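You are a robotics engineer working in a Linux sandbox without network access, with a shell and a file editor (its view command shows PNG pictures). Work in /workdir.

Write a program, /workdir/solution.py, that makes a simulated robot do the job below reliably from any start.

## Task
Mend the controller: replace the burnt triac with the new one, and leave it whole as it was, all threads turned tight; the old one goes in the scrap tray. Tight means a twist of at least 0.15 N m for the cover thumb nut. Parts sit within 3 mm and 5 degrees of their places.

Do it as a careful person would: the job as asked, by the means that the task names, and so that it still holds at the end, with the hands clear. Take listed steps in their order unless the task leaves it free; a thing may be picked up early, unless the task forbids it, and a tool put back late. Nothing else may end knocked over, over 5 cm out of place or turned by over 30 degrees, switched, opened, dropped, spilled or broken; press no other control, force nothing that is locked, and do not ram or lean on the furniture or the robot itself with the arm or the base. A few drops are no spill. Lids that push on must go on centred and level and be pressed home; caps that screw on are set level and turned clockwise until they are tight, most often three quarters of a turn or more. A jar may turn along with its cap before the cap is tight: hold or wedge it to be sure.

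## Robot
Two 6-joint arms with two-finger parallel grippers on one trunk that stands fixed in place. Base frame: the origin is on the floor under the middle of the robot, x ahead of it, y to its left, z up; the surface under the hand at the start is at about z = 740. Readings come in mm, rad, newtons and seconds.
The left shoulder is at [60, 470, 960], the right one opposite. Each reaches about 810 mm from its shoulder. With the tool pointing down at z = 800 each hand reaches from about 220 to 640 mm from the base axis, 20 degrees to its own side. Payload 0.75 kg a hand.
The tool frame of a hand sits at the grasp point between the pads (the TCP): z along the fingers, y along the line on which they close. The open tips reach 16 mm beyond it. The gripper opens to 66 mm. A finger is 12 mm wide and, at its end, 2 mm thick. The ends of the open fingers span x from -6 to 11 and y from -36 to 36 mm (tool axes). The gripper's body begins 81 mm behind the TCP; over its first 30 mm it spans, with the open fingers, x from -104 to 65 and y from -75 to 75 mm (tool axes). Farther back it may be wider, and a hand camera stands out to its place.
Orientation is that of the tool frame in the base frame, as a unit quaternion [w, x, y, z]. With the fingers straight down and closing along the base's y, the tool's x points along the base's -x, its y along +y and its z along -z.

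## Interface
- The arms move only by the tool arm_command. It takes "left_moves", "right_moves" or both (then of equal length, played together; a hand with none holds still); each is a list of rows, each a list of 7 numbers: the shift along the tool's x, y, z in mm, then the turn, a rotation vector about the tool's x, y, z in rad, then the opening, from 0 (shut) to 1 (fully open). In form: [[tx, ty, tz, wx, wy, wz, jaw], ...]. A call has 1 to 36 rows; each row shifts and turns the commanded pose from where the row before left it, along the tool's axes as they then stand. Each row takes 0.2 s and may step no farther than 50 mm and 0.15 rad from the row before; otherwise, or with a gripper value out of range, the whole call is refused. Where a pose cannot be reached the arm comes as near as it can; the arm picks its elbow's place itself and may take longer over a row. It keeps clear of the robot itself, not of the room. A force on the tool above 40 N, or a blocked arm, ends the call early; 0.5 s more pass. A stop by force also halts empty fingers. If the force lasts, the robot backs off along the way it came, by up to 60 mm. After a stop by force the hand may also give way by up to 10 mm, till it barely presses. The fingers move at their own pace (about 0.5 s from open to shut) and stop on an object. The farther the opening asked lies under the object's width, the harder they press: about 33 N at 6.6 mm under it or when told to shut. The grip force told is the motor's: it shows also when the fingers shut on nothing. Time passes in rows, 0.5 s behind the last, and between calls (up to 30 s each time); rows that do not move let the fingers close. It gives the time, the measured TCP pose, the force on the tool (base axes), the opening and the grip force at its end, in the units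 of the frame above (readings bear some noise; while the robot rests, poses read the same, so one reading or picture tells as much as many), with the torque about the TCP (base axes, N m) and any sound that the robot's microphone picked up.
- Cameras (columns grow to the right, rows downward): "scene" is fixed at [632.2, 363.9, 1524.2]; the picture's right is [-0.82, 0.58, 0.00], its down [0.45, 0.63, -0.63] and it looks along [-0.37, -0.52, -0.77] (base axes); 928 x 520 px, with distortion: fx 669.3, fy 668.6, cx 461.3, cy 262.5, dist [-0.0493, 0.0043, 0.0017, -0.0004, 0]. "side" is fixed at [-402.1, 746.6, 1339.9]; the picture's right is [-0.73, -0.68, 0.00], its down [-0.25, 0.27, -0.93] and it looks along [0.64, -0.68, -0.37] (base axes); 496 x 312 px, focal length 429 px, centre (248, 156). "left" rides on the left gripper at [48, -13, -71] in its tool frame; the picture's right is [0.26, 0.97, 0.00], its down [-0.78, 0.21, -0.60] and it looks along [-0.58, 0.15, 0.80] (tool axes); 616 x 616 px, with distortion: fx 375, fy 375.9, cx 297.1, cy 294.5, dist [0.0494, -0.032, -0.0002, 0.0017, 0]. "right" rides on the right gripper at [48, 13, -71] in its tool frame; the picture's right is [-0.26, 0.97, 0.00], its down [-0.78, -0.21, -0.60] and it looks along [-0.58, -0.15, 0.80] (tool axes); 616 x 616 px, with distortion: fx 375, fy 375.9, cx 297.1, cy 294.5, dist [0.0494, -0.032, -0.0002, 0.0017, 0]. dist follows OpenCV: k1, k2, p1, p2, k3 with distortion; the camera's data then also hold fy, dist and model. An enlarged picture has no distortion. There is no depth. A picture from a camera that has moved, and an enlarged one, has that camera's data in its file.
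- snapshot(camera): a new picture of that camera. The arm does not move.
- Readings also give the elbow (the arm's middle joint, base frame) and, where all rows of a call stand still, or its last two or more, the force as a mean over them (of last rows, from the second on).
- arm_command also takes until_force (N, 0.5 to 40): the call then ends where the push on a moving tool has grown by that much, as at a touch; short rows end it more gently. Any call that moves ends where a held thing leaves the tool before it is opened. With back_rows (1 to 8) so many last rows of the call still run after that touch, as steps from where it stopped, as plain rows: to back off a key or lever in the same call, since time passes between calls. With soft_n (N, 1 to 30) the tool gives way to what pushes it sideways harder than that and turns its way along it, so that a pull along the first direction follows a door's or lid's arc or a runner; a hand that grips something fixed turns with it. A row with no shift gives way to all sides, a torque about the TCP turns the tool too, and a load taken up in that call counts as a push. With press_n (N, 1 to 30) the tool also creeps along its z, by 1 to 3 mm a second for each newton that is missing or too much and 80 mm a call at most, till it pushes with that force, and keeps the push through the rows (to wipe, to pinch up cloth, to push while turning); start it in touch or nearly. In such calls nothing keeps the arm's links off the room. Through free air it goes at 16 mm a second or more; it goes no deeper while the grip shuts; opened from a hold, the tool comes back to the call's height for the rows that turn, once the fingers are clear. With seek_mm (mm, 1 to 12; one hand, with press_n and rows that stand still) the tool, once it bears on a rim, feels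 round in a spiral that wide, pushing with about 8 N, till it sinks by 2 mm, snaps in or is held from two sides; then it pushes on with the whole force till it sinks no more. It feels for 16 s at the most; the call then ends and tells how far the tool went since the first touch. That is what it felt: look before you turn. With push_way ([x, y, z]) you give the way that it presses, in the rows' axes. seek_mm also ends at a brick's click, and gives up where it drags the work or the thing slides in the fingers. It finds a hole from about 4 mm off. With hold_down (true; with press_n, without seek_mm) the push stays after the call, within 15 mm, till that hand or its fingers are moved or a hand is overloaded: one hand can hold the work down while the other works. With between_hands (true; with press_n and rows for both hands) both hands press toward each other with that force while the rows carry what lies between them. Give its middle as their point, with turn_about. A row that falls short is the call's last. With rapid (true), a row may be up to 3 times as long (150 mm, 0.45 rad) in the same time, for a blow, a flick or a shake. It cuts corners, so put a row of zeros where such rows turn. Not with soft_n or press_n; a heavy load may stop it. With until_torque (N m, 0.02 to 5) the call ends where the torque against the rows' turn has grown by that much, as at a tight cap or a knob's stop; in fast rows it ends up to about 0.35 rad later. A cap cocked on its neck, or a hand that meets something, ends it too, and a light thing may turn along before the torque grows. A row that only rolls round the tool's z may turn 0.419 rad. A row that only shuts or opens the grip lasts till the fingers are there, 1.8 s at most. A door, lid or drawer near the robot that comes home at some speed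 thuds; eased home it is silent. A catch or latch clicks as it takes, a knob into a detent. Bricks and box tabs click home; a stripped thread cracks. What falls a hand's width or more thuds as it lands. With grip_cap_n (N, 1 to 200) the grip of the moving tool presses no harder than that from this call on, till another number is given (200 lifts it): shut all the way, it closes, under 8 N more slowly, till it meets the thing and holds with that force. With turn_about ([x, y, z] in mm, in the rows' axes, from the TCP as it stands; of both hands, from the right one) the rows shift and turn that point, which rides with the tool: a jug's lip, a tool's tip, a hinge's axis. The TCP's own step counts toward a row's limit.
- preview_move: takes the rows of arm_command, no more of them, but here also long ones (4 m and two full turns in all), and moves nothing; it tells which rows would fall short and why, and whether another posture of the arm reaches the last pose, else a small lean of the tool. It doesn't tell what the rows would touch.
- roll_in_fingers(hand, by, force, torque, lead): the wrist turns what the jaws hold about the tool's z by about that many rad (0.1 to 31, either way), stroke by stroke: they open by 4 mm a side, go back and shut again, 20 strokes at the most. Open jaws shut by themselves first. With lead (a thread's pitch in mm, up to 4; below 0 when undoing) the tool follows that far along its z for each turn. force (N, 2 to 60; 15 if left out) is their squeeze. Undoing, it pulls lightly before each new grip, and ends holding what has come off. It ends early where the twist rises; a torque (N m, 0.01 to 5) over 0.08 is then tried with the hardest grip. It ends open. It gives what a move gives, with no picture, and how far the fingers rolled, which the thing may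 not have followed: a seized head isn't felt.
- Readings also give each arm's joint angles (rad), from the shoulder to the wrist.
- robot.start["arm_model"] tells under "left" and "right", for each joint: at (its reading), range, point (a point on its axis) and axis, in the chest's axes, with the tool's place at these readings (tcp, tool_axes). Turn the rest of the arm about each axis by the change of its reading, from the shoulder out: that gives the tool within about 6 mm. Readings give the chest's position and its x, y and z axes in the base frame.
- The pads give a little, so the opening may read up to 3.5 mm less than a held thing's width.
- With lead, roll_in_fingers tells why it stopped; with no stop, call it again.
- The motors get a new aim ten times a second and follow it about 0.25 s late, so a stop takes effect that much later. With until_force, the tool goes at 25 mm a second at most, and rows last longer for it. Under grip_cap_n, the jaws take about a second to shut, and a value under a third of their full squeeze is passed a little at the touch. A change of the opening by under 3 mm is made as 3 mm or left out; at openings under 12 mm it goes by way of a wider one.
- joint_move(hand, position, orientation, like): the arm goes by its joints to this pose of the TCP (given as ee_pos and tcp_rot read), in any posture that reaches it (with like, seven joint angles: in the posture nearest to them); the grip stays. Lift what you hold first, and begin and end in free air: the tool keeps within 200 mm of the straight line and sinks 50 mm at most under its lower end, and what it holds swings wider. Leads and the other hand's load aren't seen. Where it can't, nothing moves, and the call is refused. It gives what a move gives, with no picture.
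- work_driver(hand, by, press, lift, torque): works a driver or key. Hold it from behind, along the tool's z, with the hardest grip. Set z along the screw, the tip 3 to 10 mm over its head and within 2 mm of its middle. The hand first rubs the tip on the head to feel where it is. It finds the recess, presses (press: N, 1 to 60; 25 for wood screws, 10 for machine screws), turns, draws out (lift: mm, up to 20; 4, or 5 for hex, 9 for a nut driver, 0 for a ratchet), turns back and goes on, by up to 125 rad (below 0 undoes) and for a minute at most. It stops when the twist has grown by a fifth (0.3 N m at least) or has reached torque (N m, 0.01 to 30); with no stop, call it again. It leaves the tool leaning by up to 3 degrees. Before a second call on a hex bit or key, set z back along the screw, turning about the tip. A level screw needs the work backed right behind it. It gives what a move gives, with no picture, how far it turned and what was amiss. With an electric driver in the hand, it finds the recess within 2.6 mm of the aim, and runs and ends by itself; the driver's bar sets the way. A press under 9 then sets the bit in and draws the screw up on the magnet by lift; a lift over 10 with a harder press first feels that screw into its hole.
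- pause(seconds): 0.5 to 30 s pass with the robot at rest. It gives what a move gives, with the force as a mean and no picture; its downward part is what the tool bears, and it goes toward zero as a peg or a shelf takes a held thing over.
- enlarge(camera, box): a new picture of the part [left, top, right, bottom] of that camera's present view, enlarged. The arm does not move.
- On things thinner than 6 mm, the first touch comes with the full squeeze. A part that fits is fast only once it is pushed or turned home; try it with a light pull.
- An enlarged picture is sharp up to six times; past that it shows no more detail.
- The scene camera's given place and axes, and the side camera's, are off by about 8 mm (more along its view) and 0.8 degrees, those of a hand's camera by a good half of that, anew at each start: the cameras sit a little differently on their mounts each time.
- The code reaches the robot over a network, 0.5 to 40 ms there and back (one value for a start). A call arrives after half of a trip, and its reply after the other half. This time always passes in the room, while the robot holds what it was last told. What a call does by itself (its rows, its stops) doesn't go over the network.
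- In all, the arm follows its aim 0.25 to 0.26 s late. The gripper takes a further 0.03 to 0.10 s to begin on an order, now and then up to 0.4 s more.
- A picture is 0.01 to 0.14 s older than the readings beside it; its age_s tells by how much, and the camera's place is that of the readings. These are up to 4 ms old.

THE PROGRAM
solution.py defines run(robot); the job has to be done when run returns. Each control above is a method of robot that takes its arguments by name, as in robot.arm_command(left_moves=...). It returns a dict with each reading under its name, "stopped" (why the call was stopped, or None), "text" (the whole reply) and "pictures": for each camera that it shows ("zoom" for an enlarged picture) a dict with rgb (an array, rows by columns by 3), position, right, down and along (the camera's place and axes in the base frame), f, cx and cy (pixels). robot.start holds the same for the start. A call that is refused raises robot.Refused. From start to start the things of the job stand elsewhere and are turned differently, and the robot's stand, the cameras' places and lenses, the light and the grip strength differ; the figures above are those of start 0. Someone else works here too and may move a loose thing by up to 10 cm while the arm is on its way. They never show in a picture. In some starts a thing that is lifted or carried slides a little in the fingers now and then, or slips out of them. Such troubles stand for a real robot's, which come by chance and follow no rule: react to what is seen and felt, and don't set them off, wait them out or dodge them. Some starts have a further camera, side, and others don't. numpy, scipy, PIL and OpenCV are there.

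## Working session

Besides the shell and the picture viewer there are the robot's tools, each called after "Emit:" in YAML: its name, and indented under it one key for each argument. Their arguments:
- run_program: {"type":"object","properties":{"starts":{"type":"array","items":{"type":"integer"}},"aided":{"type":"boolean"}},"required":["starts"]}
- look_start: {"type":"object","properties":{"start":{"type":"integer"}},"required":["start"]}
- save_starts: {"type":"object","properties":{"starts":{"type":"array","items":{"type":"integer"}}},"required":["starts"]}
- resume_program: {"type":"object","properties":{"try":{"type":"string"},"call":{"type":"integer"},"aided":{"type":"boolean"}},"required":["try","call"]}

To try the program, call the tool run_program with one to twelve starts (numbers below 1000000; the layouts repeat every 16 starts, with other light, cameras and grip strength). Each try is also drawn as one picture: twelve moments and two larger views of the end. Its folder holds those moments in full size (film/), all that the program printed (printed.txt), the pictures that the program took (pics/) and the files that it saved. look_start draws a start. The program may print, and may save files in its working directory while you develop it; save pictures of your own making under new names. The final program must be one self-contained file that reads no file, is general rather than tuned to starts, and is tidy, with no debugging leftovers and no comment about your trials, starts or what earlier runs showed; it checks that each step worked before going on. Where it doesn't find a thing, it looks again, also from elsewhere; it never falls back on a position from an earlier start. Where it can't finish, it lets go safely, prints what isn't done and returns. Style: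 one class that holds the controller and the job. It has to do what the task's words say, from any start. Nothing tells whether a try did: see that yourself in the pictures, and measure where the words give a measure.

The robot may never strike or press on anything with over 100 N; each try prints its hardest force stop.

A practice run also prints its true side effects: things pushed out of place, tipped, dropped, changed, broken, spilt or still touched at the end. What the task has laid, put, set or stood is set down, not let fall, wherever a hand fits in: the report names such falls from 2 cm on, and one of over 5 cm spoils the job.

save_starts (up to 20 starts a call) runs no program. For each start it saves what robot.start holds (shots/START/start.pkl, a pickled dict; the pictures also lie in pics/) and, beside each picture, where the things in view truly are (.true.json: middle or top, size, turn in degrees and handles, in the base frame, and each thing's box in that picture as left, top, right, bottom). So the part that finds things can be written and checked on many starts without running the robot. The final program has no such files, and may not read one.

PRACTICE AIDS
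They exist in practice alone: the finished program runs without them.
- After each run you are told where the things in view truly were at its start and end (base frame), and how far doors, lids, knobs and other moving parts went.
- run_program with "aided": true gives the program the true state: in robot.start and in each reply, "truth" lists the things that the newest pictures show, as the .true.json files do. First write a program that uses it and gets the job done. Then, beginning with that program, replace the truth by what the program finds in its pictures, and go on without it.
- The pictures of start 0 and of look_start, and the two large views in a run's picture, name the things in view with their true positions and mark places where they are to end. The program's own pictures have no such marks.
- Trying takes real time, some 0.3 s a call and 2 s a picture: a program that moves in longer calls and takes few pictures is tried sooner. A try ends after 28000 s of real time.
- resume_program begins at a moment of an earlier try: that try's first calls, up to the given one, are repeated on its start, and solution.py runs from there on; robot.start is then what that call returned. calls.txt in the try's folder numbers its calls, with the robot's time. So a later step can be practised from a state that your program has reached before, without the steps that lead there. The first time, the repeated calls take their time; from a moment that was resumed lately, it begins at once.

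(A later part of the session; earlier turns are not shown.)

```bash
cd /workdir; cat src/steps.py
```

```text
    # ------------------------------------------------------------ handling parts

    def park(self, arm):
        """Set the held part down in a free place on the mat."""
        thing = arm.held
        if thing is self.cover:
            return self.put_down(arm, self.mat @ pose(COVER_REST))
        now = self.tool(arm) @ arm.hold
        R = resting(now)[:3, :3] if thing.turns else np.eye(3)
        height = self.level + half_height(thing, pose(0 * UP, R))
        rows = range(-250, -100, 10) if arm is self.right else range(110, 260, 10)
        spots = [[*apply(self.mat, [x, y, 0])[:2], height] for x in range(-80, -15, 10) for y in rows]
        spot = max(spots, key=lambda p: min(self.room([p]), 45) - 0.02 * np.linalg.norm(p - now[:3, 3]))
        self.put_down(arm, pose(spot, R))

    def lay_aside(self, thing):
        if self.right.held is thing:
            self.park(self.right)

    def hover_over(self, arm, thing, grasp, height, opening):
        """Hover over a part of the controller, and measure where the controller is."""
        self.travel(arm, raised(self.box @ thing.seat @ grasp, height), opening)
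        self.see_controller(arm, thing.seat[:3, 3])

    def pull(self, arm, thing, grasp, depth):
        """Pull a part out of its push fit, with a few newtons more at a time."""
        self.close_on(arm, self.box @ thing.seat @ grasp, width_in(thing, grasp), 18)
        start = self.tool(arm)
        for force in range(0, 34, 3):
            self.bear(arm, raised(start, 1), force * UP)
            if self.tool(arm)[2, 3] > start[2, 3] + 5:
                break
        else:
            raise RuntimeError('the %s does not come off' % thing.name)
        arm.held, arm.hold, arm.width, thing.fitted = thing, inverse(grasp), width_in(thing, grasp) - 1.5, False
        self.move(arm, raised(start, depth), step=7, free=False)

    def misfit(self, arm):
        """Shift and turn from its seat to where the held part is."""
        return pose_gap(self.box @ arm.held.seat, self.tool(arm) @ arm.hold)

    def seated(self, arm, height=0.0):
        """The tool's pose when the held part is at a height over its seat."""
        return raised(self.box @ arm.held.seat, height) @ inverse(arm.hold)

    def line_up(self, arm, high, low):
        """Bring the held part close over its seat, measuring part and controller on the way."""
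        seat = arm.held.seat
        self.hover_with(arm, self.box @ seat, high)
        self.see_controller(arm, seat[:3, 3])
        self.move(arm, self.seated(arm, low + 2), step=8)
        self.see_controller(arm, seat[:3, 3])
        self.settle(arm, self.seated(arm, low), arm.hold[:3, 3], 0.5, 3)
        log('lined up', self.misfit(arm) * [1, 1, 1, 57, 57, 57], arm.hold[:3, 3])

    def press_home(self, arm, touch):
        """Lower the held part into its push fit, and push harder and harder until it snaps in."""
        thing = arm.held
        self.heard = ''
        self.bear(arm, self.seated(arm, touch), -2 * UP, 5)
        log('touch', self.misfit(arm) * [1, 1, 1, 57, 57, 57])
        self.feel_in(arm)
        log('felt', self.misfit(arm) * [1, 1, 1, 57, 57, 57])
        if self.misfit(arm)[2] > 8:
            raise RuntimeError('the %s does not enter' % thing.name)
        for force in (6, 12, 16, 20, 24, 27, 30, 33, 36):
            if 'snap' in self.heard or self.bear(arm, self.seated(arm, self.misfit(arm)[2] - 1), -force * UP):
                break
            log('push', force, self.misfit(arm)[:3], arm.force)
        if 'snap' not in self.heard:
            raise RuntimeError('the %s does not snap in' % thing.name)
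        thing.fitted = True
        self.let_go(arm, 32)

    # ------------------------------------------------------------ the housing

    def hold_housing(self, y, lean):
        """Grip the housing's walls with the right hand."""
        grasp = tips_at([0, y, 22], -np.pi / 2, lean)
        self.travel(self.right, raised(self.box @ grasp, 55), FULL_OPENING)
        self.see_controller(self.right, [0, y, 22])
        self.close_on(self.right, self.box @ grasp, 2 * COVER_HALF[0], 28)

    def release_housing(self):
        self.relax(self.right)
        self.grip(self.right, FULL_OPENING)
        self.rise(self.right, 55)

    def work_place(self):
        """The nearest free place on the mat at which the right hand reaches the nuts well, and the left the socket."""
        body = box_points(np.array([29, 85, 5]), 10) + 8 * UP
        shifts = [[x, y, 0] for x in range(0, -151, -5) for y in range(-60, 61, 5)]
        for shift in sorted(shifts, key=np.linalg.norm):
            box = pose(shift) @ self.home
            points = apply(box, body)
            if (spare_reach(self.right, box @ self.nuts[1].seat @ NUT_GRASP) > 40
                    and spare_reach(self.left, box @ self.new.seat @ TRIAC_GRASP) > 55 and self.room(points, ['housing']) > 6
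                    and box_distance(points + 8 * UP, self.mat @ pose(COVER_REST), self.cover.half) > 6
                    and (np.abs(apply(inverse(self.mat), points)[:, :2]) < MAT_HALF).all()):
                return box
        raise RuntimeError('there is no room to bring the controller within reach')

    def slide(self, goal):
        """Slide the controller over the mat, round the strips' near side."""
        arm = self.right
        if np.linalg.norm(pose_gap(self.box, goal)[:2]) < 5:
            return
        self.hold_housing(0, 0.25)
        hold = inverse(self.box) @ self.tool(arm)
        near, far = sorted([self.box[:2, 3], goal[:2, 3]], key=lambda p: p[0])
        stops = [flat([*p, self.box[2, 3]], yaw_of(goal)) @ hold for p in ((near[0], far[1]), goal[:2, 3])]
        try:
            self.move(arm, *stops, step=6, free=False)
        finally:
            box = self.tool(arm) @ inverse(hold)
            self.box = flat(box[:3, 3], yaw_of(box))
        self.release_housing()
        self.see_controller(arm, [0, 0, 22])
        log('slid', pose_gap(goal, self.box) * [1, 1, 1, 57, 57, 57], self.box[:3, 3])
        if np.linalg.norm(pose_gap(self.box, goal)[:2]) > 10:
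            raise RuntimeError('the controller has not come along')

    # ------------------------------------------------------------ the nuts

    def nut_pose(self, nut):
        """Pose of a nut on its stud."""
        return raised(self.box @ nut.seat, NUT_PITCH * min(nut.turned, NUT_TRAVEL) / (2 * np.pi))

    def reach_nut(self, nut):
        self.hover_over(self.right, nut, NUT_GRASP, 34, 36)
        self.move(self.right, self.nut_pose(nut) @ NUT_GRASP, step=10)

    def regrip_nut(self, nut, roll, x=1.0):
        """Let go of a nut on its stud, turn the wrist to an angle, and take it again."""
        arm = self.right
        self.grip(arm, 36)
        self.roll(arm, arm.spin * (roll - arm.q[5]))
        yaw = yaw_of(self.tool(arm) @ pose(0 * UP, DOWN))
        self.settle(arm, tips_at(apply(self.nut_pose(nut), -2.5 * UP), yaw, 0, x), TIP * UP, 0.7, 3)
        self.relax(arm)
        self.grip(arm, 0)
        if not 20.5 < arm.opening < 25.5:
            nut.fitted = arm.opening > 10
            raise RuntimeError('the %s is not between the fingers' % nut.name)

    def stroke(self, nut, by, step=0.4, **options):
        """Turn a nut, clockwise above 0. Gives why the turn was stopped, or None."""
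        arm = self.right
        before = arm.q[5]
        stopped = self.roll(arm, by, step, **options)
        nut.turned = max(nut.turned - arm.spin * (arm.q[5] - before), 0)
        log('stroke', arm.q[5] - before, nut.turned, arm.moment, arm.opening)
        return stopped

    def comes_off(self, nut):
        """Lift a nut a little, and see whether the controller stays behind."""
        arm = self.right
        start = self.tool(arm)
        self.bear(arm, raised(start, 9), rows=5)
        found = locate(self.look(arm), cover_outline, self.box, [4, 4, 8, .08, .08, .04], 40)
        lifted = (found.pose @ nut.seat)[2, 3] - (self.box @ nut.seat)[2, 3]
        log('comes off', found.fit, found.seen, lifted, self.tool(arm)[2, 3] - start[2, 3])
        if found.fit > 0.45 and lifted < 3.5:
            return True
        self.bear(arm, start, rows=5)
        return False

    def unscrew(self, nut):
        arm = self.right
        if nut.fitted:
            self.reach_nut(nut)
            for _ in range(11):
                self.regrip_nut(nut, STROKE / 2)
                self.stroke(nut, -STROKE)
                if nut.turned > NUT_TRAVEL + 2 and self.comes_off(nut):
                    break
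            else:
                raise RuntimeError('the %s does not come off' % nut.name)
            arm.held, arm.hold, arm.width, nut.fitted = nut, inverse(NUT_GRASP), arm.opening, False
            self.rise(arm, 15)
        self.lay_aside(nut)

    def start_nut(self, nut):
        """Set a nut on its stud and give it its first turn."""
        arm = self.right
        self.take(arm, nut, NUT_GRASP)
        self.line_up(arm, 30, 11)
        if not -1 < arm.hold[0, 3] < 3.2 or abs(arm.hold[0, 2]) > 0.07:
            raise RuntimeError('the %s sits askew in the fingers' % nut.name)
        self.bear(arm, self.seated(arm, 4), -4 * UP, 5)
        log('touch', self.misfit(arm) * [1, 1, 1, 57, 57, 57])
        arm.held, nut.fitted, nut.turned = None, True, NUT_TRAVEL
        self.stroke(nut, STROKE / 2 - arm.spin * arm.q[5])

    def tighten(self, nut):
        """Turn a seated nut on in small steps, with the pads' middles. Gives the twist that it has taken."""
        arm = self.right
        self.grip(arm, 36)
        self.sync(arm)
        self.roll(arm, -0.6 - arm.q[5])
        idle = []
        for _ in range(6):
            self.roll(arm, 0.05)
            idle.append(-arm.moment @ arm.read[:3, 2])
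        self.regrip_nut(nut, arm.q[5], TIPS[0])
        self.bear(arm, self.tool(arm), -8 * UP)
        twists = [0.0]
        while len(twists) < 25:
            self.roll(arm, 0.04)
            twists.append(-arm.moment @ arm.read[:3, 2] - np.mean(idle[1:]))
            means = np.convolve(twists, [0.5, 0.5], 'valid')
            if means[-1] > TARGET_TWIST or (means.max() > 0.17 and means.argmax() < len(means) - 4):
                break
        log('tighten', np.array(idle), np.array(twists))
        self.relax(arm)
        self.grip(arm, 36)
        return means.max()

    def screw_on(self, nut):
        if nut.fitted:
            self.reach_nut(nut)
        else:
            self.start_nut(nut)
        for _ in range(11):
            self.regrip_nut(nut, -STROKE / 2)
            if nut.turned > STROKE + 7:
                self.stroke(nut, STROKE)
            elif self.stroke(nut, STROKE, 0.08, until_torque=0.08) and self.tighten(nut) > TIGHT + 0.06:
                return self.rise(self.right, 30)
        raise RuntimeError('the %s does not get tight' % nut.name)

    # ------------------------------------------------------------ the steps

    def find_parts(self):
        for thing in (self.tray, self.new):
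            if thing.pose is None:
                self.search(self.left, thing, apply(self.mat, [0, 0.6 * MAT_HALF[1], 0]))
        self.withdraw(self.left)

    def take_knob_off(self):
        right, left = self.right, self.left
        if self.knob.fitted:
            self.withdraw(right)
            press = tips_at([0, 17, COVER_TOP], np.pi / 2, 0.78, -1.3)
            self.travel(left, raised(self.box @ press, 35), 0)
            self.see_controller(left, [0, 17, COVER_TOP])
            self.settle(left, raised(self.box @ press, 7), TIPS, 1.5, 2)
            self.bear(left, self.box @ press, -3 * UP)
            self.bear(left, self.box @ press, -24 * UP, 6)
            self.hover_over(right, self.knob, KNOB_PULL, 30, 48)
            self.pull(right, self.knob, KNOB_PULL, 26)
            self.relax(left)
            self.rise(left, 40)
            self.withdraw(left)
            self.see_controller(right, [0, SHAFT, COVER_TOP])
        self.lay_aside(self.knob)

    def take_cover_off(self):
        arm, cover = self.right, self.cover
        if cover.fitted:
            self.hover_over(arm, cover, COVER_GRASP, 42, FULL_OPENING)
            self.close_on(arm, cover.pose @ COVER_GRASP, 2 * COVER_HALF[0], 15)
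            self.note_hold(arm, cover, COVER_GRASP)
            start = self.tool(arm)
            for height in (5, 11, 19, 28, 40):
                self.bear(arm, raised(start, height))
        self.lay_aside(cover)

    def scrap_old_triac(self):
        arm, old, tray = self.left, self.old, self.tray
        if old.fitted:
            self.hold_housing(-10, 0.56)
            self.bear(self.right, raised(self.tool(self.right), -1), -20 * UP, 5)
            self.hover_over(arm, old, TRIAC_GRASP, 38, 26)
            self.pull(arm, old, TRIAC_GRASP, 42)
            self.check_hold(arm)
            self.release_housing()
            self.withdraw(self.right)
        elif arm.held is not old:
            self.take(arm, old, self.top_grasp(arm, old, old.pose)[1])
        R = resting(self.tool(arm) @ arm.hold)[:3, :3]
        height = self.level + TRAY_FLOOR + half_height(old, pose(0 * UP, R))
        self.travel(arm, within_reach(arm, pose([*tray.pose[:2, 3], height + 60], R) @ inverse(arm.hold), spare=15))
        self.find_again(arm, tray)
        self.put_down(arm, pose([*tray.pose[:2, 3], height], R))

    def fit_new_triac(self):
        self.fetch_new_triac()
        self.line_up(self.left, 42, 10)
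        self.press_home(self.left, 1)
        self.withdraw(self.left)

    def put_cover_on(self):
        arm, cover = self.right, self.cover
        self.travel(arm, self.box @ tips_at([0, -25, 80], np.pi / 2), FULL_OPENING)
        self.see_controller(arm, COVER_TOP * UP)
        self.take(arm, cover, COVER_GRASP)
        self.hover_with(arm, self.box @ cover.seat @ pose([-55, -120, 0]), 36)
        self.see_controller(arm, COVER_TOP * UP, 3.5)
        self.move(arm, self.seated(arm, 36))
        self.move(arm, self.seated(arm, 30), step=3)
        self.settle(arm, self.seated(arm, 30), TIPS, 0.5, 4)
        for height in (21, 13, 6, 0, -2):
            self.bear(arm, self.seated(arm, max(height, self.misfit(arm)[2] - 10)), rows=4)
            log('cover down', self.misfit(arm) * [1, 1, 1, 57, 57, 57])
            if self.misfit(arm)[2] > height + 10:
                self.feel_in(arm)
        if self.misfit(arm)[2] > 4.5:
            raise RuntimeError('the cover does not go over the studs')
        cover.fitted = True
        self.let_go(arm, 40)
        self.see_controller(arm, COVER_TOP * UP)

    def put_knob_on(self):
        self.take(self.right, self.knob, KNOB_GRASP)
        self.line_up(self.right, 34, 18)
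        self.press_home(self.right, 11)

    def finish(self):
        self.slide(self.home)
        for arm in (self.right, self.left):
            self.withdraw(arm)

    # ------------------------------------------------------------ the job

    def recover(self):
        """Get both hands free and clear, and find what has gone astray."""
        for arm in (self.left, self.right):
            if arm.held and arm.opening < arm.width - 5:
                arm.held.pose, arm.held.missing, arm.held = self.tool(arm) @ arm.hold, True, None
            if self.tool(arm)[2, 3] < self.level + 120:
                self.relax(arm)
                if not arm.held:
                    self.grip(arm, arm.opening + 12)
                self.rise(arm, 45)
            self.sync(arm)
        for arm in (self.left, self.right):
            if arm.held:
                self.park(arm)
            self.withdraw(arm)
        if self.lost:
            self.find_controller()
        for thing in self.things:
            if thing.missing and thing.pose is not None:
                arm = self.left if thing in (self.old, self.new, self.tray) else self.right
                self.search(arm, thing, thing.pose[:3, 3])
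                self.withdraw(arm)

    def attempt(self, step):
        for number in range(5):
            try:
                if number:
                    self.recover()
                step()
                return True
            except (RuntimeError, self.robot.Refused) as trouble:
                print('Trouble: %s.' % trouble)
        return False

    def steps(self):
        first, second = self.nuts
        return [('find the controller', self.survey),
                ('find the new triac and the tray', self.find_parts),
                ('bring the controller within reach', lambda: self.slide(self.work_place())),
                ('pull the knob off', self.take_knob_off),
                ('unscrew the right nut', lambda: self.unscrew(first)),
                ('unscrew the left nut', lambda: self.unscrew(second)),
                ('lift the cover off', self.take_cover_off),
                ('put the burnt triac in the tray', self.scrap_old_triac),
                ('fit the new triac', self.fit_new_triac),
                ('put the cover on', self.put_cover_on),
                ('screw the right nut on', lambda: self.screw_on(first)),
                ('screw the left nut on', lambda: self.screw_on(second)),
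                ('push the knob on', self.put_knob_on),
                ('put the controller back', self.finish)]
```

```bash
cd /workdir; cat src/devtail.py full.py dev.py mont.py
```

```text
import pickle, base64, traceback, copy, time as _time
np.set_printoptions(precision=2, suppress=True, linewidth=200)
NCALL = [0]
def log(*a):
    print('[%d]' % NCALL[0], *[('%.3f' % x if isinstance(x, float) else x) for x in a], flush=True)
_call = Mender.call
def _counted(self, name, **kw):
    NCALL[0] += 1
    try:
        r = _call(self, name, **kw)
    except self.robot.Refused:
        NCALL[0] -= 1; raise
    snd = [l for l in r.get('text', '').split('\n') if 'sound' in l.lower() or 'hear' in l.lower()]
    if snd or r.get('stopped'): log('!!', r.get('stopped'), snd)
    for t in r.get('truth') or []:
        TRUTH.setdefault(t['name'], []).append(t)
    return r
TRUTH = {}
Mender.call = _counted
_look = Mender.look
def _logged_look(self, arm, *a, **k):
    v = _look(self, arm, *a, **k)
    NV[0] += 1
    pickle.dump(dict(n=NCALL[0], side=arm.side, pose=v.pose, tool=v.tool, told=v.told, mount=arm.mount, opening=v.opening, box=self.box, mat=self.mat, level=self.level, held=arm.held and arm.held.name, hold=getattr(arm, 'hold', None), poses={t.name: t.pose for t in self.things}), open('views.pkl', 'ab'))
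    return v
NV = [0]
Mender.look = _logged_look
def checkpoint(m, name):
    d = {k: v for k, v in m.__dict__.items() if k not in ('robot', 'reply') and not callable(v)}
    for s in ('left', 'right'):
        d[s] = copy.copy(d[s]); L = d[s].lens; d[s].lens = SimpleNamespace(f=L.f, c=L.c, dist=L.dist, size=L.size)
    things = d.pop('things')
    for k in ('cover', 'knob', 'nuts', 'old', 'new', 'tray'): d.pop(k)
    d['state'] = [{k: v for k, v in t.__dict__.items() if k not in ('shape', 'colour', 'half', 'seat', 'turns')} for t in things]
    for s in ('left', 'right'): d[s].held = d[s].held and [t.name for t in things].index(d[s].held.name) + 1
    pickle.dump((NCALL[0], d), open('ck_%s.pkl' % name, 'wb')); log('CHECKPOINT', name, 't', m.reply['time_s'])
def restore(robot, blob):
    m = Mender.__new__(Mender); NCALL[0], d = pickle.loads(base64.b64decode(blob)); m.__dict__.update(d); m.robot = robot; m.reply = robot.start
    for a in (m.left, m.right): a.spin = np.sign(a.axes[5] @ a.tool[:3, 2])
    m.make_things(); m.heard = ''
    for t, s in zip(m.things, m.__dict__.pop('state', [])): t.__dict__.update(s)
    for a in (m.left, m.right): a.held = m.things[a.held - 1] if a.held else None
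    return m
def show(m, arm, tag=''):
    T = m.tool(arm)
    log(tag, arm.side[0], 'p', T[:3, 3], 'rot', np.degrees(rotvec(T[:3, :3] @ DOWN)), 'F', arm.force, 'M', arm.moment, 'w', arm.opening, m.reply.get(arm.side + '_grip_force'), m.reply['stopped'] or '', m.reply.get('sound', ''))
def torques(m, arm, tag=''):
    qa = arm.q.copy()
    for _ in range(8):
        qa = qa + np.linalg.solve(jacobian(arm, qa), pose_gap(chain(arm, qa)[0], arm.aim))
    F = np.array(m.reply.get(arm.side + '_mean force', arm.force))
    tau = jacobian(arm, arm.q).T @ np.r_[F / 1000, arm.moment]
    log(tag, 'lag', (arm.q - qa - sag(arm, arm.q)) * 1000, 'tau', tau, 'F', F)
def truth(m, *names):
    for t in m.reply.get('truth') or []:
        if any(n in t['name'] for n in names): log('   T', t['name'], t.get('centre'), t.get('yaw'), t.get('tilt'))
_attempt = Mender.attempt
import builtins
def print(*a, **k):
    if a and str(a[0]).startswith('Trouble'):
        builtins.print('[%d] TROUBLE' % NCALL[0], a[0], [f.name for f in traceback.extract_tb(__import__('sys').exc_info()[2])][1:], flush=True)
    else: builtins.print(*a, **k)
def state(m):
    r = m.call('snapshot', camera='scene')
    if r.get('truth'): log('TRUTH', [(t['name'][:14], [int(v) for v in t['centre']], int(t['yaw']), t['tilt']) for t in r['truth'] if 'centre' in t and not any(w in t['name'] for w in ('leaflet', 'shirt')) and 200 < t['centre'][0] < 560 and abs(t['centre'][1]) < 380])
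def run(robot):
    m = restore(robot, BLOB) if 'BLOB' in globals() else Mender(robot)
    first = m.__dict__.pop('next_step', 0)
    for k, (name, step) in enumerate(m.steps()):
        if k < first: continue
        log('=====', k, name)
        ok = m.attempt(step)
        state(m)
        if not ok:
            print('NOT DONE', name); return
        m.next_step = k + 1; checkpoint(m, 's%02d' % (k + 1))
    print('ALL DONE')
import os
os.environ.setdefault('OMP_NUM_THREADS','1');os.environ.setdefault('OPENBLAS_NUM_THREADS','1')
from types import SimpleNamespace
import numpy as np, cv2, json, glob, pickle, sys, time, itertools
from scipy.spatial.transform import Rotation
from scipy.optimize import least_squares
np.set_printoptions(precision=2,suppress=True,linewidth=190)
exec(compile(''.join(open(f'/workdir/src/{_f}.py').read() for _f in ['geo','view','shapes','arm','job','work','steps']),'src','exec'))
def load(fn):
    p=json.load(open(fn[:-4]+'.json')); p['rgb']=cv2.imread(fn)[...,::-1].copy(); return make_view(p)
def overlay(v,items,sc=1,crop=None):
    im=cv2.resize(v.rgb[...,::-1],None,fx=sc,fy=sc,interpolation=cv2.INTER_CUBIC)
    for uv,col in items:
        for p in uv:
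            if abs(p).max()<5000: cv2.circle(im,tuple(np.round(((p+.5)*sc-.5)*16).astype(int).tolist()),14,col,-1,cv2.LINE_AA,4)
    if crop is not None: im=im[int(crop[1]*sc):int(crop[3]*sc),int(crop[0]*sc):int(crop[2]*sc)]
    return im
def grid(ims,cols,fn='view/a.png'):
    h=max(i.shape[0] for i in ims);w=max(i.shape[1] for i in ims)
    ims=[np.pad(i,((0,h-i.shape[0]),(0,w-i.shape[1]),(0,0))) for i in ims]
    while len(ims)%cols: ims.append(ims[0]*0)
    cv2.imwrite(fn,np.vstack([np.hstack(ims[k:k+cols]) for k in range(0,len(ims),cols)]))
def log(*a): print(*[('%.3f' % x if isinstance(x, float) else x) for x in a])
def views(run):
    """pictures of a dev run with the poses that the program gave them: {call: view}"""
    meta=[];f=open(run+'/views.pkl','rb')
    while True:
        try: meta.append(pickle.load(f))
        except EOFError: break
    fs=[x for x in sorted(glob.glob(run+'/pics/*.json'),key=lambda x:int(x.split('/')[-1].split('_')[0])) if 'true' not in x and '/000_' not in x]
    js=[(x,np.array(json.load(open(x))['position']),json.load(open(x))['f']) for x in fs];out={};k=0
    for m in meta:
        while k<len(js) and abs(js[k][1]-m['told'][:3,3]).max()>0.01:k+=1
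        if k==len(js):break
        m['file']=js[k][0][:-5]+'.png';k+=1;out[m['n']]=m
    return out
def getview(m):
    v=load(m['file']);v.pose=m['pose'];v.tool=m['tool'];v.opening=m['opening'];v.meta=m
    Mender.hide_fingers(None,SimpleNamespace(mount=m['mount']),v);return v
import sys,cv2,numpy as np
# usage: mont.py out cols height files...
out,cols,h=sys.argv[1],int(sys.argv[2]),int(sys.argv[3])
ims=[cv2.imread(f) for f in sys.argv[4:]]
ims=[cv2.resize(i,(int(i.shape[1]*h/i.shape[0]),h),interpolation=cv2.INTER_AREA) for i in ims]
w=max(i.shape[1] for i in ims)
o=[]
for i,f in zip(ims,sys.argv[4:]):
    i=np.ascontiguousarray(np.pad(i,((0,0),(0,w-i.shape[1]),(0,0))))
    cv2.putText(i,f.split('/')[-1][:-4],(3,12),0,0.42,(0,255,255),1); o.append(i)
while len(o)%cols: o.append(o[0]*0)
cv2.imwrite(out,np.vstack([np.hstack(o[k:k+cols]) for k in range(0,len(o),cols)]))
```

```bash
cd /workdir; ls runs | tail -8; ls runs/031_start2 | head -40; cut -c1-260 runs/031_start2/printed.txt | sed -n '1,400p' | grep -v stroke | tail -90
```

```text
027_start0
028_start0
029_start0
030_start0
031_start0
031_start1
031_start2
031_start6
calls.txt
ck_s01.pkl
ck_s02.pkl
ck_s03.pkl
ck_s04.pkl
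ck_s05.pkl
ck_s06.pkl
film
film.png
pics
printed.txt
solution.py
views.pkl
[0] ===== 0 find the controller
[6] camera left [ 2.58 -6.84 -4.08] [-1.78  5.91  5.72] [1.   1.   1.   0.98]
[12] camera right [-7.02 -4.78  7.45] [3.98 2.39 0.48] [1. 1. 1. 1.]
[14] controller? 0.665 0.833 [445.44 -53.43 750.46] 3.070
[14] controller? 0.923 0.833 [444.98 -53.29 751.06] -0.071
[14] mat 0.989 0.464 [ 0.08 -0.05 -0.87  0.   -0.    0.  ]
[16] workplace [0.93 1.   1.   0.49] [-0.14  0.02 -0.  ]
[20] workplace [0.89 0.91 1.   0.19] [-0.09  0.02 -0.  ]
[22] workplace [0.81 0.82 0.75 0.4 ] [-0.02  0.02  0.  ]
[24] workplace [0.89 0.97 0.82 0.32] [0.04 0.01 0.  ]
[26] workplace [0.92 0.93 0.85 0.29] [ 0.01  0.02 -0.  ]
[28] workplace [0.96 0.74 1.   0.42] [ 0.   -0.03 -0.  ]
[28] arm right 6 [  0.01  -0.31  -0.41  -4.86   2.16 -67.14   0.     0.     0.01  -1.5    0.98   0.  ] rms [0.29 0.53 0.28 0.23 0.32 0.13] box [444.13 -47.73 749.86] -0.002
[31] workplace [0.94 1.   1.   0.47] [-0.01  0.01  0.  ]
[33] workplace [0.91 0.82 0.61 0.24] [ 0.03 -0.02  0.  ]
[35] workplace [0.87 0.98 0.79 0.4 ] [ 0.01  0.05 -0.  ]
[37] workplace [0.83 1.   0.61 0.57] [-0.01 -0.    0.  ]
[39] workplace [0.83 0.81 0.5  0.27] [-0.06 -0.03 -0.  ]
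[39] arm left 5 [ -6.77   0.38  -0.26  31.79 -21.06 -11.25  -1.69   1.21  -0.65   2.37  -1.51   0.75] rms [0.39 0.46 0.27 0.16 0.16 0.21] box [444.13 -47.73 749.86] -0.002
[40] TRUTH [('cream cover', [444, -47, 790], -90, 0), ('triac', [292, 87, 759], -49, 90), ('cover thumb nu', [444, 19, 801], -90, 0), ('cover thumb nu', [444, -113, 801], -90, 0), ('black controll', [444, -73, 807], -90, 0), ('green project ', [399, -47, 751],
[40] CHECKPOINT s01 t 37.000
[40] ===== 1 find the new triac and the tray
[42]   spot tray [450.29 159.88] 84.558 103.857 0.958 1.000
[42] found tray [452.38 158.88 752.67] [ 0.    0.   90.03]
[46]   spot new triac [295.    86.94] 23.423 30.837 0.898 1.000
[46]   spot new triac [295.    86.94] 23.423 30.837 0.430 1.000
[46]   spot new triac [295.    86.94] 23.423 30.837 0.579 1.000
[46]   spot new triac [295.    86.94] 23.423 30.837 0.430 1.000
[46] found new triac [293.24  87.22 755.14] [ 31.71 -85.89  31.71]
[48] TRUTH [('cream cover', [444, -47, 790], -90, 0), ('triac', [292, 87, 759], -49, 90), ('cover thumb nu', [444, 19, 801], -90, 0), ('cover thumb nu', [444, -113, 801], -90, 0), ('black controll', [444, -73, 807], -90, 0), ('scrap tray', [449, 158, 760], -90
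[48] CHECKPOINT s02 t 42.500
[48] ===== 2 bring the controller within reach
[50] controller 0.888 0.775 [ 0.37  0.05 -0.41 -0.09 -0.29 -0.15]
[54] gripped 57.600
[59] controller 0.914 0.777 [-0.33 -0.96  0.24 -0.12 -0.32 -0.05]
[59] slid [-5.76  6.9   0.12  0.    0.    0.56] [388.36 -85.83 749.99]
[60] TRUTH [('cream cover', [388, -85, 790], -89, 0), ('triac', [292, 87, 759], -49, 90), ('cover thumb nu', [387, -19, 801], -89, 0), ('cover thumb nu', [389, -151, 801], -89, 0), ('black controll', [388, -111, 807], -89, 0), ('controller hou', [388, -85, 781
[60] CHECKPOINT s03 t 57.500
[60] ===== 3 pull the knob off
[63] controller 0.866 0.499 [-0.53 -0.66  0.05  0.15  0.03  0.03]
[69] controller 0.789 0.695 [ 0.89  0.89 -0.48 -0.07 -0.13 -0.14]
[76] gripped 32.100
[78] !! None ['heard: pop']
[92] controller 0.932 0.528 [ 0.28 -0.19  0.14 -0.2  -0.33  0.17]
[94] hold knob 0.857 0.787 [ 0.97 -0.09 -0.89 -0.04  0.34 -0.01]
[97] put knob [-1.08 -1.06  0.47  0.2   0.02  0.1 ]
[101] TRUTH [('cream cover', [388, -85, 790], -89, 0), ('triac', [292, 87, 759], -49, 90), ('cover thumb nu', [388, -19, 801], -89, 0), ('cover thumb nu', [389, -151, 801], -89, 0), ('black controll', [377, -218, 760], -89, 0), ('controller hou', [388, -85, 78
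[101] CHECKPOINT s04 t 106.800
[101] ===== 4 unscrew the right nut
[103] controller 0.926 0.879 [ 0.21 -0.09 -0.06 -0.05 -0.15  0.01]
[153] comes off 0.737 0.322 0.177 9.598
[156] hold right nut 0.871 0.833 [-0.25 -0.04 -1.14 -0.15 -0.33  0.01]
[158] put right nut [-1.   -0.91  0.91 -0.23  0.13  0.16]
[162] TRUTH [('cream cover', [388, -85, 790], -89, 0), ('triac', [292, 87, 759], -49, 90), ('cover thumb nu', [388, -19, 801], -89, 0), ('cover thumb nu', [318, -257, 757], -86, 0), ('black controll', [377, -218, 760], -89, 0), ('controller hou', [388, -85, 78
[162] CHECKPOINT s05 t 205.400
[162] ===== 5 unscrew the left nut
[164] controller 0.912 0.407 [-0.56  0.21 -0.22 -0.17 -0.11 -0.2 ]
[218] comes off 0.705 0.287 1.384 9.198
[221] hold left nut 0.897 0.810 [ 0.98 -0.03  1.24 -0.09 -0.77  0.  ]
[224] put left nut [-1.25 -0.14  1.09 -0.12 -0.05 -0.02]
[228] TRUTH [('cream cover', [386, -82, 790], -89, 0), ('triac', [292, 87, 759], -49, 90), ('cover thumb nu', [318, -186, 757], -78, 0), ('cover thumb nu', [318, -257, 757], -86, 0), ('black controll', [377, -218, 760], -89, 0), ('controller hou', [385, -82, 7
[228] CHECKPOINT s06 t 305.100
[228] ===== 6 lift the cover off
[230] controller 1.000 0.765 [-2.18  2.64  0.2  -0.1  -0.14 -0.01]
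[238] gripped 57.000
[242] !! stopped in row 3 (right hand): the held thing left the tool; the commanded pose is now the measured one []
[246] TROUBLE Trouble: the cover has slipped. ['take_cover_off', 'lay_aside', 'park', 'put_down', 'hover_with', 'check_hold']
[257]   spot cover [393.48 -75.35] 73.307 191.293 0.375 0.922
[261]   spot cover [ 417.95 -111.97] 28.254 110.226 0.056 0.694
[265]   spot cover [412.54 -85.19] 72.392 188.169 0.331 1.000
[267] TROUBLE Trouble: the cover is not to be found. ['recover', 'search']
[275]   spot cover [393.53 -75.5 ] 73.053 191.000 0.386 0.912
[283]   spot cover [411.96 -85.27] 72.517 186.506 0.331 1.000
[285] TROUBLE Trouble: the cover is not to be found. ['recover', 'search']
[293]   spot cover [393.78 -75.7 ] 73.200 190.881 0.375 0.938
[297]   spot cover [ 418.17 -114.83] 26.796 103.796 0.072 0.681
[301]   spot cover [407.28 -85.2 ] 81.719 186.123 0.340 1.000
[303] TROUBLE Trouble: the cover is not to be found. ['recover', 'search']
[311]   spot cover [393.94 -75.05] 73.400 191.218 0.375 0.922
[315]   spot cover [ 418.41 -112.35] 27.495 106.507 0.066 0.687
[319]   spot cover [407.16 -84.81] 81.540 187.442 0.334 1.000
[321] TROUBLE Trouble: the cover is not to be found. ['recover', 'search']
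[322] TRUTH [('cream cover', [386, -82, 790], -89, 0), ('triac', [292, 87, 759], -49, 90), ('cover thumb nu', [318, -186, 757], -78, 0), ('cover thumb nu', [318, -257, 757], -86, 0), ('black controll', [377, -218, 760], -89, 0), ('scrap tray', [449, 158, 760],
NOT DONE lift the cover off
```

```bash
cd /workdir; cut -c1-330 runs/031_start6/printed.txt | grep -v 'TRUTH\|stroke' | sed -n '20,220p'
```

```text
[39] arm left 5 [-24.72  -9.88   5.43  16.06  11.27 -10.57  -8.18   5.52   0.7    1.49   4.28   2.75] rms [0.55 0.89 0.28 0.88 0.94 0.5 ] box [394.15 -34.13 752.57] 0.028
[40] CHECKPOINT s01 t 37.200
[40] ===== 1 find the new triac and the tray
[42]   spot tray [404.5  124.37] 82.624 108.533 0.966 1.000
[42] found tray [402.59 123.89 760.8 ] [  0.    -0.   166.63]
[44]   spot new triac [302.48 173.68] 23.513 31.745 0.771 1.000
[44]   spot new triac [302.48 173.68] 23.513 31.745 0.404 1.000
[44]   spot new triac [302.48 173.68] 23.513 31.745 0.211 1.000
[44]   spot new triac [302.48 173.68] 23.513 31.745 0.404 1.000
[44] found new triac [301.7  172.23 759.11] [ 82.49 -59.67  82.49]
[46] CHECKPOINT s02 t 41.600
[46] ===== 2 bring the controller within reach
[48] controller 0.891 0.795 [ 1.7   2.91 -1.14  0.38 -0.56 -0.31]
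[53] gripped 57.700
[58] controller 0.900 0.816 [-0.64 -1.75  1.25  0.26 -0.44  0.24]
[58] slid [-3.28  2.31 -0.    0.    0.    0.13] [340.86 -56.81 752.56]
[59] CHECKPOINT s03 t 56.900
[59] ===== 3 pull the knob off
[62] controller 0.841 0.499 [-0.26 -5.95  2.25 -0.64  0.27  0.65]
[67] controller 0.759 0.700 [ 0.39  7.22 -2.65  0.4  -0.1  -1.01]
[71] gripped 32.200
[77] !! None ['heard: pop']
[82] controller 0.937 0.567 [-0.46 -1.2   0.33  0.16 -0.44  0.11]
[84] hold knob 0.723 0.774 [-0.75 -0.17 -1.69 -0.09  1.1  -0.03]
[86] put knob [ 0.01 -0.19 -0.47  0.1  -0.24  0.34]
[90] CHECKPOINT s04 t 97.000
[90] ===== 4 unscrew the right nut
[92] controller 0.920 0.847 [ 0.32 -2.55 -0.48 -0.45 -0.1   0.35]
[134] settled 3 [-1.11  0.16 -1.31 15.05  3.72  3.02]
[147] comes off 0.825 0.466 -0.150 9.900
[150] hold right nut 0.917 0.857 [ 0.19  0.01  2.7  -0.08  0.12 -0.  ]
[153] put right nut [-0.88 -0.83  0.31 -0.15  0.21 -0.19]
[157] CHECKPOINT s05 t 202.200
[157] ===== 5 unscrew the left nut
[159] controller 0.925 0.521 [ 1.08  1.03  0.95 -0.31 -0.27 -0.29]
[211] comes off 0.395 0.371 -0.564 9.129
[220] comes off 0.626 0.427 -10.899 8.391
[223] hold left nut 0.929 0.833 [-1.23 -0.05  0.49 -0.01  0.65  0.01]
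[226] put left nut [-0.51  0.19  0.01  0.06 -0.08 -0.3 ]
[230] CHECKPOINT s06 t 315.200
[230] ===== 6 lift the cover off
[232] controller 0.992 0.805 [-0.41  0.69 -0.54 -0.48 -0.14  0.44]
[239] gripped 57.100
[246] hold cover 0.995 0.723 [ 0.23 -0.07  0.12  0.21  0.13  0.2 ]
[248] put cover [ 1.23  0.38 -0.3   0.29 -0.25  0.05]
[252] CHECKPOINT s07 t 337.700
[252] ===== 7 put the burnt triac in the tray
[254] controller 0.961 0.917 [-1.48  1.43 -2.69  0.34 -0.15 -0.06]
[261] gripped 57.700
[264] controller 0.980 0.532 [ 0.22 -4.69  2.43 -0.31 -0.02 -0.1 ]
[268] gripped 14.800
[269] !! None ['heard: pop']
[281] hold burnt triac 0.973 0.640 [-0.66  0.06 -1.22 -0.16  0.84 -0.21]
[287] sight tray 1.000 0.661 [-0.05 -2.05 -0.42 -0.11 -0.09 -0.04]
[289] hold burnt triac 1.000 0.623 [ 0.    0.04 -0.09  0.07 -0.44 -0.25]
[291] put burnt triac [ 0.04 -1.16 -0.08  0.07 -0.03 -0.26]
[295] CHECKPOINT s08 t 390.200
[295] ===== 8 fit the new triac
[295] plan -0.000 -1
[297] sight new triac 1.000 1.000 [ 1.29  0.41  1.21  0.14 -0.05 -0.51]
[305] gripped 28.700
[308] hold new triac 1.000 0.777 [-1.28 -0.04 -0.16  0.16 -0.13 -0.2 ]
[310] put new triac [-0.58  0.38 -0.36  0.08  0.27  0.23]
[313] plan -0.000 20.143
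[315] sight new triac 1.000 1.000 [-0.84  0.19 -0.86 -0.18  0.13 -0.2 ]
[320] gripped 28.700
[323] hold new triac 1.000 0.561 [ 0.08  0.05 -0.46  0.09  0.38 -0.21]
[326] put new triac [ 0.09 -0.62 -0.29 -0.05 -0.15  0.21]
[329] plan 1.000 15.864
[331] sight new triac 1.000 1.000 [-1.42  0.66  0.16  0.04  0.05  0.19]
[336] gripped 14.800
[339] hold new triac 0.835 0.693 [-0.39  0.2  -0.36 -0.29 -1.32  0.21]
[340] controller 0.969 0.579 [-0.29 -0.06  0.42 -0.29  0.13  0.1 ]
[342] controller 0.970 0.478 [-0.04  0.27  0.36 -0.32 -0.04 -0.03]
[343] lined up [-0.23 -0.15  9.3  -0.01  0.    0.03] [ 1.9   0.21 18.49]
[344] touch [ 0.39 -0.85  4.69 -0.22 -0.16 -0.3 ]
[345] felt [-0.17 -0.26  1.17 -1.8  -1.14  0.72]
[346] push 6 [-0.12 -0.11  0.86] [-1.1  0.8 14.9]
[347] !! None ['heard: snap']
[347] push 12 [-0.19 -0.47  0.1 ] [ 3.7 -5.4 16.2]
[354] CHECKPOINT s09 t 485.200
[354] ===== 9 put the cover on
[356] controller 0.958 0.946 [ 0.8   1.68 -1.49 -0.39  0.21  0.47]
[358] sight cover 0.996 0.811 [-0.27 -0.85 -1.89 -0.44 -0.06  0.03]
[365] gripped 57.100
[368] hold cover 0.969 0.726 [-0.04 -0.1  -1.45 -0.06  0.11  0.17]
[369] controller 0.935 0.496 [-0.09  0.05 -2.25 -0.21  0.19 -0.13]
[373] cover down [ 1.15 -0.33 20.58 -0.1   0.01  0.1 ]
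[374] cover down [ 0.42  0.03 13.57 -0.15  0.05 -0.24]
[375] cover down [ 0.15  0.55  5.35 -0.11  0.21  0.2 ]
[376] cover down [ 0.56  0.53  1.13 -0.11 -0.09 -0.06]
[377] cover down [ 0.56  0.53  1.13 -0.11 -0.09 -0.06]
[381] controller 0.992 0.798 [ 0.06 -1.39  1.76 -0.45 -0.13  0.06]
[382] CHECKPOINT s10 t 514.100
[382] ===== 10 screw the right nut on
[384] sight right nut 0.845 1.000 [-0.58 -0.96 -1.97 -0.2   0.07  0.  ]
[390] gripped 22.900
[393] hold right nut 0.959 0.869 [-1.43  0.11 -2.34  0.31  0.07 -0.02]
[394] controller 0.995 0.681 [ 1.34 -0.08 -0.56 -0.49 -0.18  0.01]
[396] controller 0.959 0.678 [-1.01 -0.71 -1.43 -0.37 -0.04 -0.08]
[399] settled 3 [  0.96  -0.22   0.74  -3.89 -18.72   2.39]
[399] lined up [-0.96  0.22 10.26  0.22  1.07 -0.14] [-0.22  0.13 10.54]
[400] touch [ 0.32 -0.3   7.12  0.07  0.09 -0.02]
[442] !! stopped in row 34 (right hand): the torque grew by the amount asked; the commanded pose is now the measured one []
[463] tighten [-0.01  0.03  0.04  0.05  0.02  0.04] [0.   0.23 0.17 0.13 0.11 0.12 0.07]
[473] !! stopped in row 2 (right hand): the torque grew by the amount asked; the commanded pose is now the measured one []
[500] tighten [-0.01  0.07  0.05  0.04  0.02  0.05] [0.   0.19 0.13 0.07 0.   0.05 0.22 0.25 0.19 0.2  0.31 0.31]
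[504] CHECKPOINT s11 t 677.600
[504] ===== 11 screw the left nut on
[506] sight left nut 0.833 1.000 [-0.91 -1.74  0.33 -0.03  0.01 -0.  ]
[510] gripped 22.300
[513] hold left nut 0.914 0.833 [-1.68 -0.02 -0.55  0.14 -0.1   0.  ]
[514] controller 1.000 0.446 [ 0.65  0.57  0.9  -0.28 -0.36 -3.36]
[516] controller 1.000 0.404 [-0.05 -1.58  0.02 -0.29 -0.36 -0.1 ]
[518] lined up [-0.28 -0.28 10.64 -0.36  0.6  -0.06] [-0.65 -0.01 12.53]
[519] touch [ 0.62  0.03  6.6   0.04  0.04 -0.15]
[569] !! stopped in row 3 (right hand): the torque grew by the amount asked; the commanded pose is now the measured one []
[592] tighten [ 0.02  0.03 -0.01  0.04  0.02  0.06] [0.   0.05 0.07 0.02 0.1  0.21 0.31 0.34]
[596] CHECKPOINT s12 t 826.400
[596] ===== 12 push the knob on
[598] sight knob 0.762 1.000 [ 0.18 -2.67 -3.36 -0.01  0.2   0.  ]
[602] gripped 32.200
[605] hold knob 0.746 0.778 [-0.6  -0.12 -2.91 -0.13 -0.05  0.01]
[606] controller 0.936 0.661 [-2.18  0.8   0.73 -0.04 -0.09 -1.19]
[608] controller 0.941 0.606 [-0.3  -0.69 -0.68 -0.02 -0.01 -0.03]
[611] settled 3 [ 0.4   0.77 -0.71 10.87 -0.54 -0.29]
[611] lined up [-0.4  -0.77 18.71 -0.62  0.03  0.02] [ 1.95 -0.13  9.86]
[612] touch [ 0.22 -0.57  7.75 -0.14  0.01  0.29]
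[613] felt [ 0.93 -0.09  2.11 -0.22  0.31 -0.56]
[614] push 6 [ 0.95 -0.28  2.06] [-1.3 -1.4 14.7]
[615] !! None ['heard: snap']
[615] push 12 [ 1.11 -0.58 -1.16] [-2.7 -3.9 25.7]
[619] CHECKPOINT s13 t 865.000
[619] ===== 13 put the controller back
[623] controller 0.848 0.814 [ 0.96  0.94 -0.82  0.27 -0.41  0.01]
[628] gripped 57.700
[633] controller 0.836 0.831 [-0.23 -0.28  1.87  0.3  -0.44  0.07]
[633] slid [-19.     9.43   0.02   0.     0.     2.11] [375.15 -24.7  752.58]
[633] TROUBLE Trouble: the controller has not come along. ['finish', 'slide']
[640] controller 0.823 0.814 [ 1.23  1.85 -1.21  0.43 -0.37 -0.62]
[645] gripped 57.700
[650] controller 0.833 0.819 [-0.45 -1.52  0.74  0.27 -0.41  0.65]
[650] slid [-18.74   4.45  -0.01   0.     0.     2.27] [375.41 -29.67 752.55]
[650] TROUBLE Trouble: the controller has not come along. ['finish', 'slide']
[657] controller 0.863 0.794 [ 1.15  1.86 -1.37  0.53 -0.37 -0.73]
[662] gripped 57.700
[667] controller 0.849 0.824 [-1.68 -2.2   0.51  0.28 -0.38  0.68]
[667] slid [-17.91   1.93  -0.25   0.     0.     2.23] [376.24 -32.19 752.31]
[667] TROUBLE Trouble: the controller has not come along. ['finish', 'slide']
[674] controller 0.838 0.809 [ 0.95  2.35 -0.81  0.47 -0.4  -0.45]
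[679] gripped 57.700
[684] controller 0.837 0.821 [-0.26 -1.8   0.65  0.26 -0.39  0.32]
[684] slid [-16.58   2.09   0.41   0.     0.     2.12] [377.57 -32.04 752.98]
[684] TROUBLE Trouble: the controller has not come along. ['finish', 'slide']
[691] controller 0.836 0.816 [ 0.65  1.14 -0.89  0.31 -0.39 -0.27]
[698] gripped 57.700
[703] controller 0.842 0.817 [-0.28 -1.39  0.95  0.3  -0.52  0.39]
[703] slid [-14.54   1.43   0.71   0.     0.     1.99] [379.61 -32.7  753.27]
[703] TROUBLE Trouble: the controller has not come along. ['finish', 'slide']
NOT DONE put the controller back
```

```bash
cd /workdir; sed -n '266,283p' runs/031_start6/calls.txt | cut -c1-400; echo; sed -n '74,93p' runs/031_start2/calls.txt | cut -c1-300; grep -n 'pop\|gripped\|hold ' runs/031_start1/printed.txt | head -12 | cut -c1-150
```

```text
266 358.9 s arm_command
267 359.8 s arm_command
268 360.9 s arm_command
269 362.1 s arm_command
270 363.3 s arm_command
271 364.5 s arm_command
272 365.6 s arm_command
273 366.8 s arm_command
274 367.9 s arm_command
275 369.0 s arm_command
276 370.2 s arm_command
277 371.3 s arm_command
278 372.4 s arm_command
279 373.6 s arm_command
280 374.8 s arm_command
281 374.9 s enlarge
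282 375.9 s arm_command
283 376.8 s arm_command

74 77.0 s arm_command
75 78.0 s arm_command
76 79.4 s arm_command
77 80.5 s arm_command
78 81.6 s arm_command
79 82.8 s arm_command
80 83.9 s arm_command
81 85.0 s arm_command
82 86.1 s arm_command
83 87.2 s arm_command
84 88.3 s arm_command
85 89.5 s arm_command
86 90.6 s arm_command
87 91.7 s arm_command
88 92.8 s arm_command
89 94.0 s arm_command
90 95.3 s arm_command
91 98.8 s arm_command
92 98.8 s snapshot
93 100.7 s arm_command
35:[54] gripped 57.700
43:[72] gripped 32.200
44:[81] !! None ['heard: pop']
46:[88] hold knob 0.903 0.775 [ 0.14 -0.08 -0.57 -0.04  0.81 -0.01]
60:[145] hold right nut 0.882 0.810 [ 0.91  0.03  1.11  0.11 -0.69 -0.  ]
76:[207] hold left nut 0.941 0.810 [ 1.79  0.01  1.07 -0.05  0.15 -0.  ]
82:[220] gripped 57.100
83:[227] hold cover 0.987 0.726 [-0.91 -0.02  0.3   0.06  0.25 -0.22]
89:[240] gripped 57.700
91:[248] gripped 14.800
92:[254] !! None ['heard: pop']
93:[256] hold burnt triac 1.000 0.684 [-0.08  0.08 -0.16  0.13 -1.38  0.01]
```

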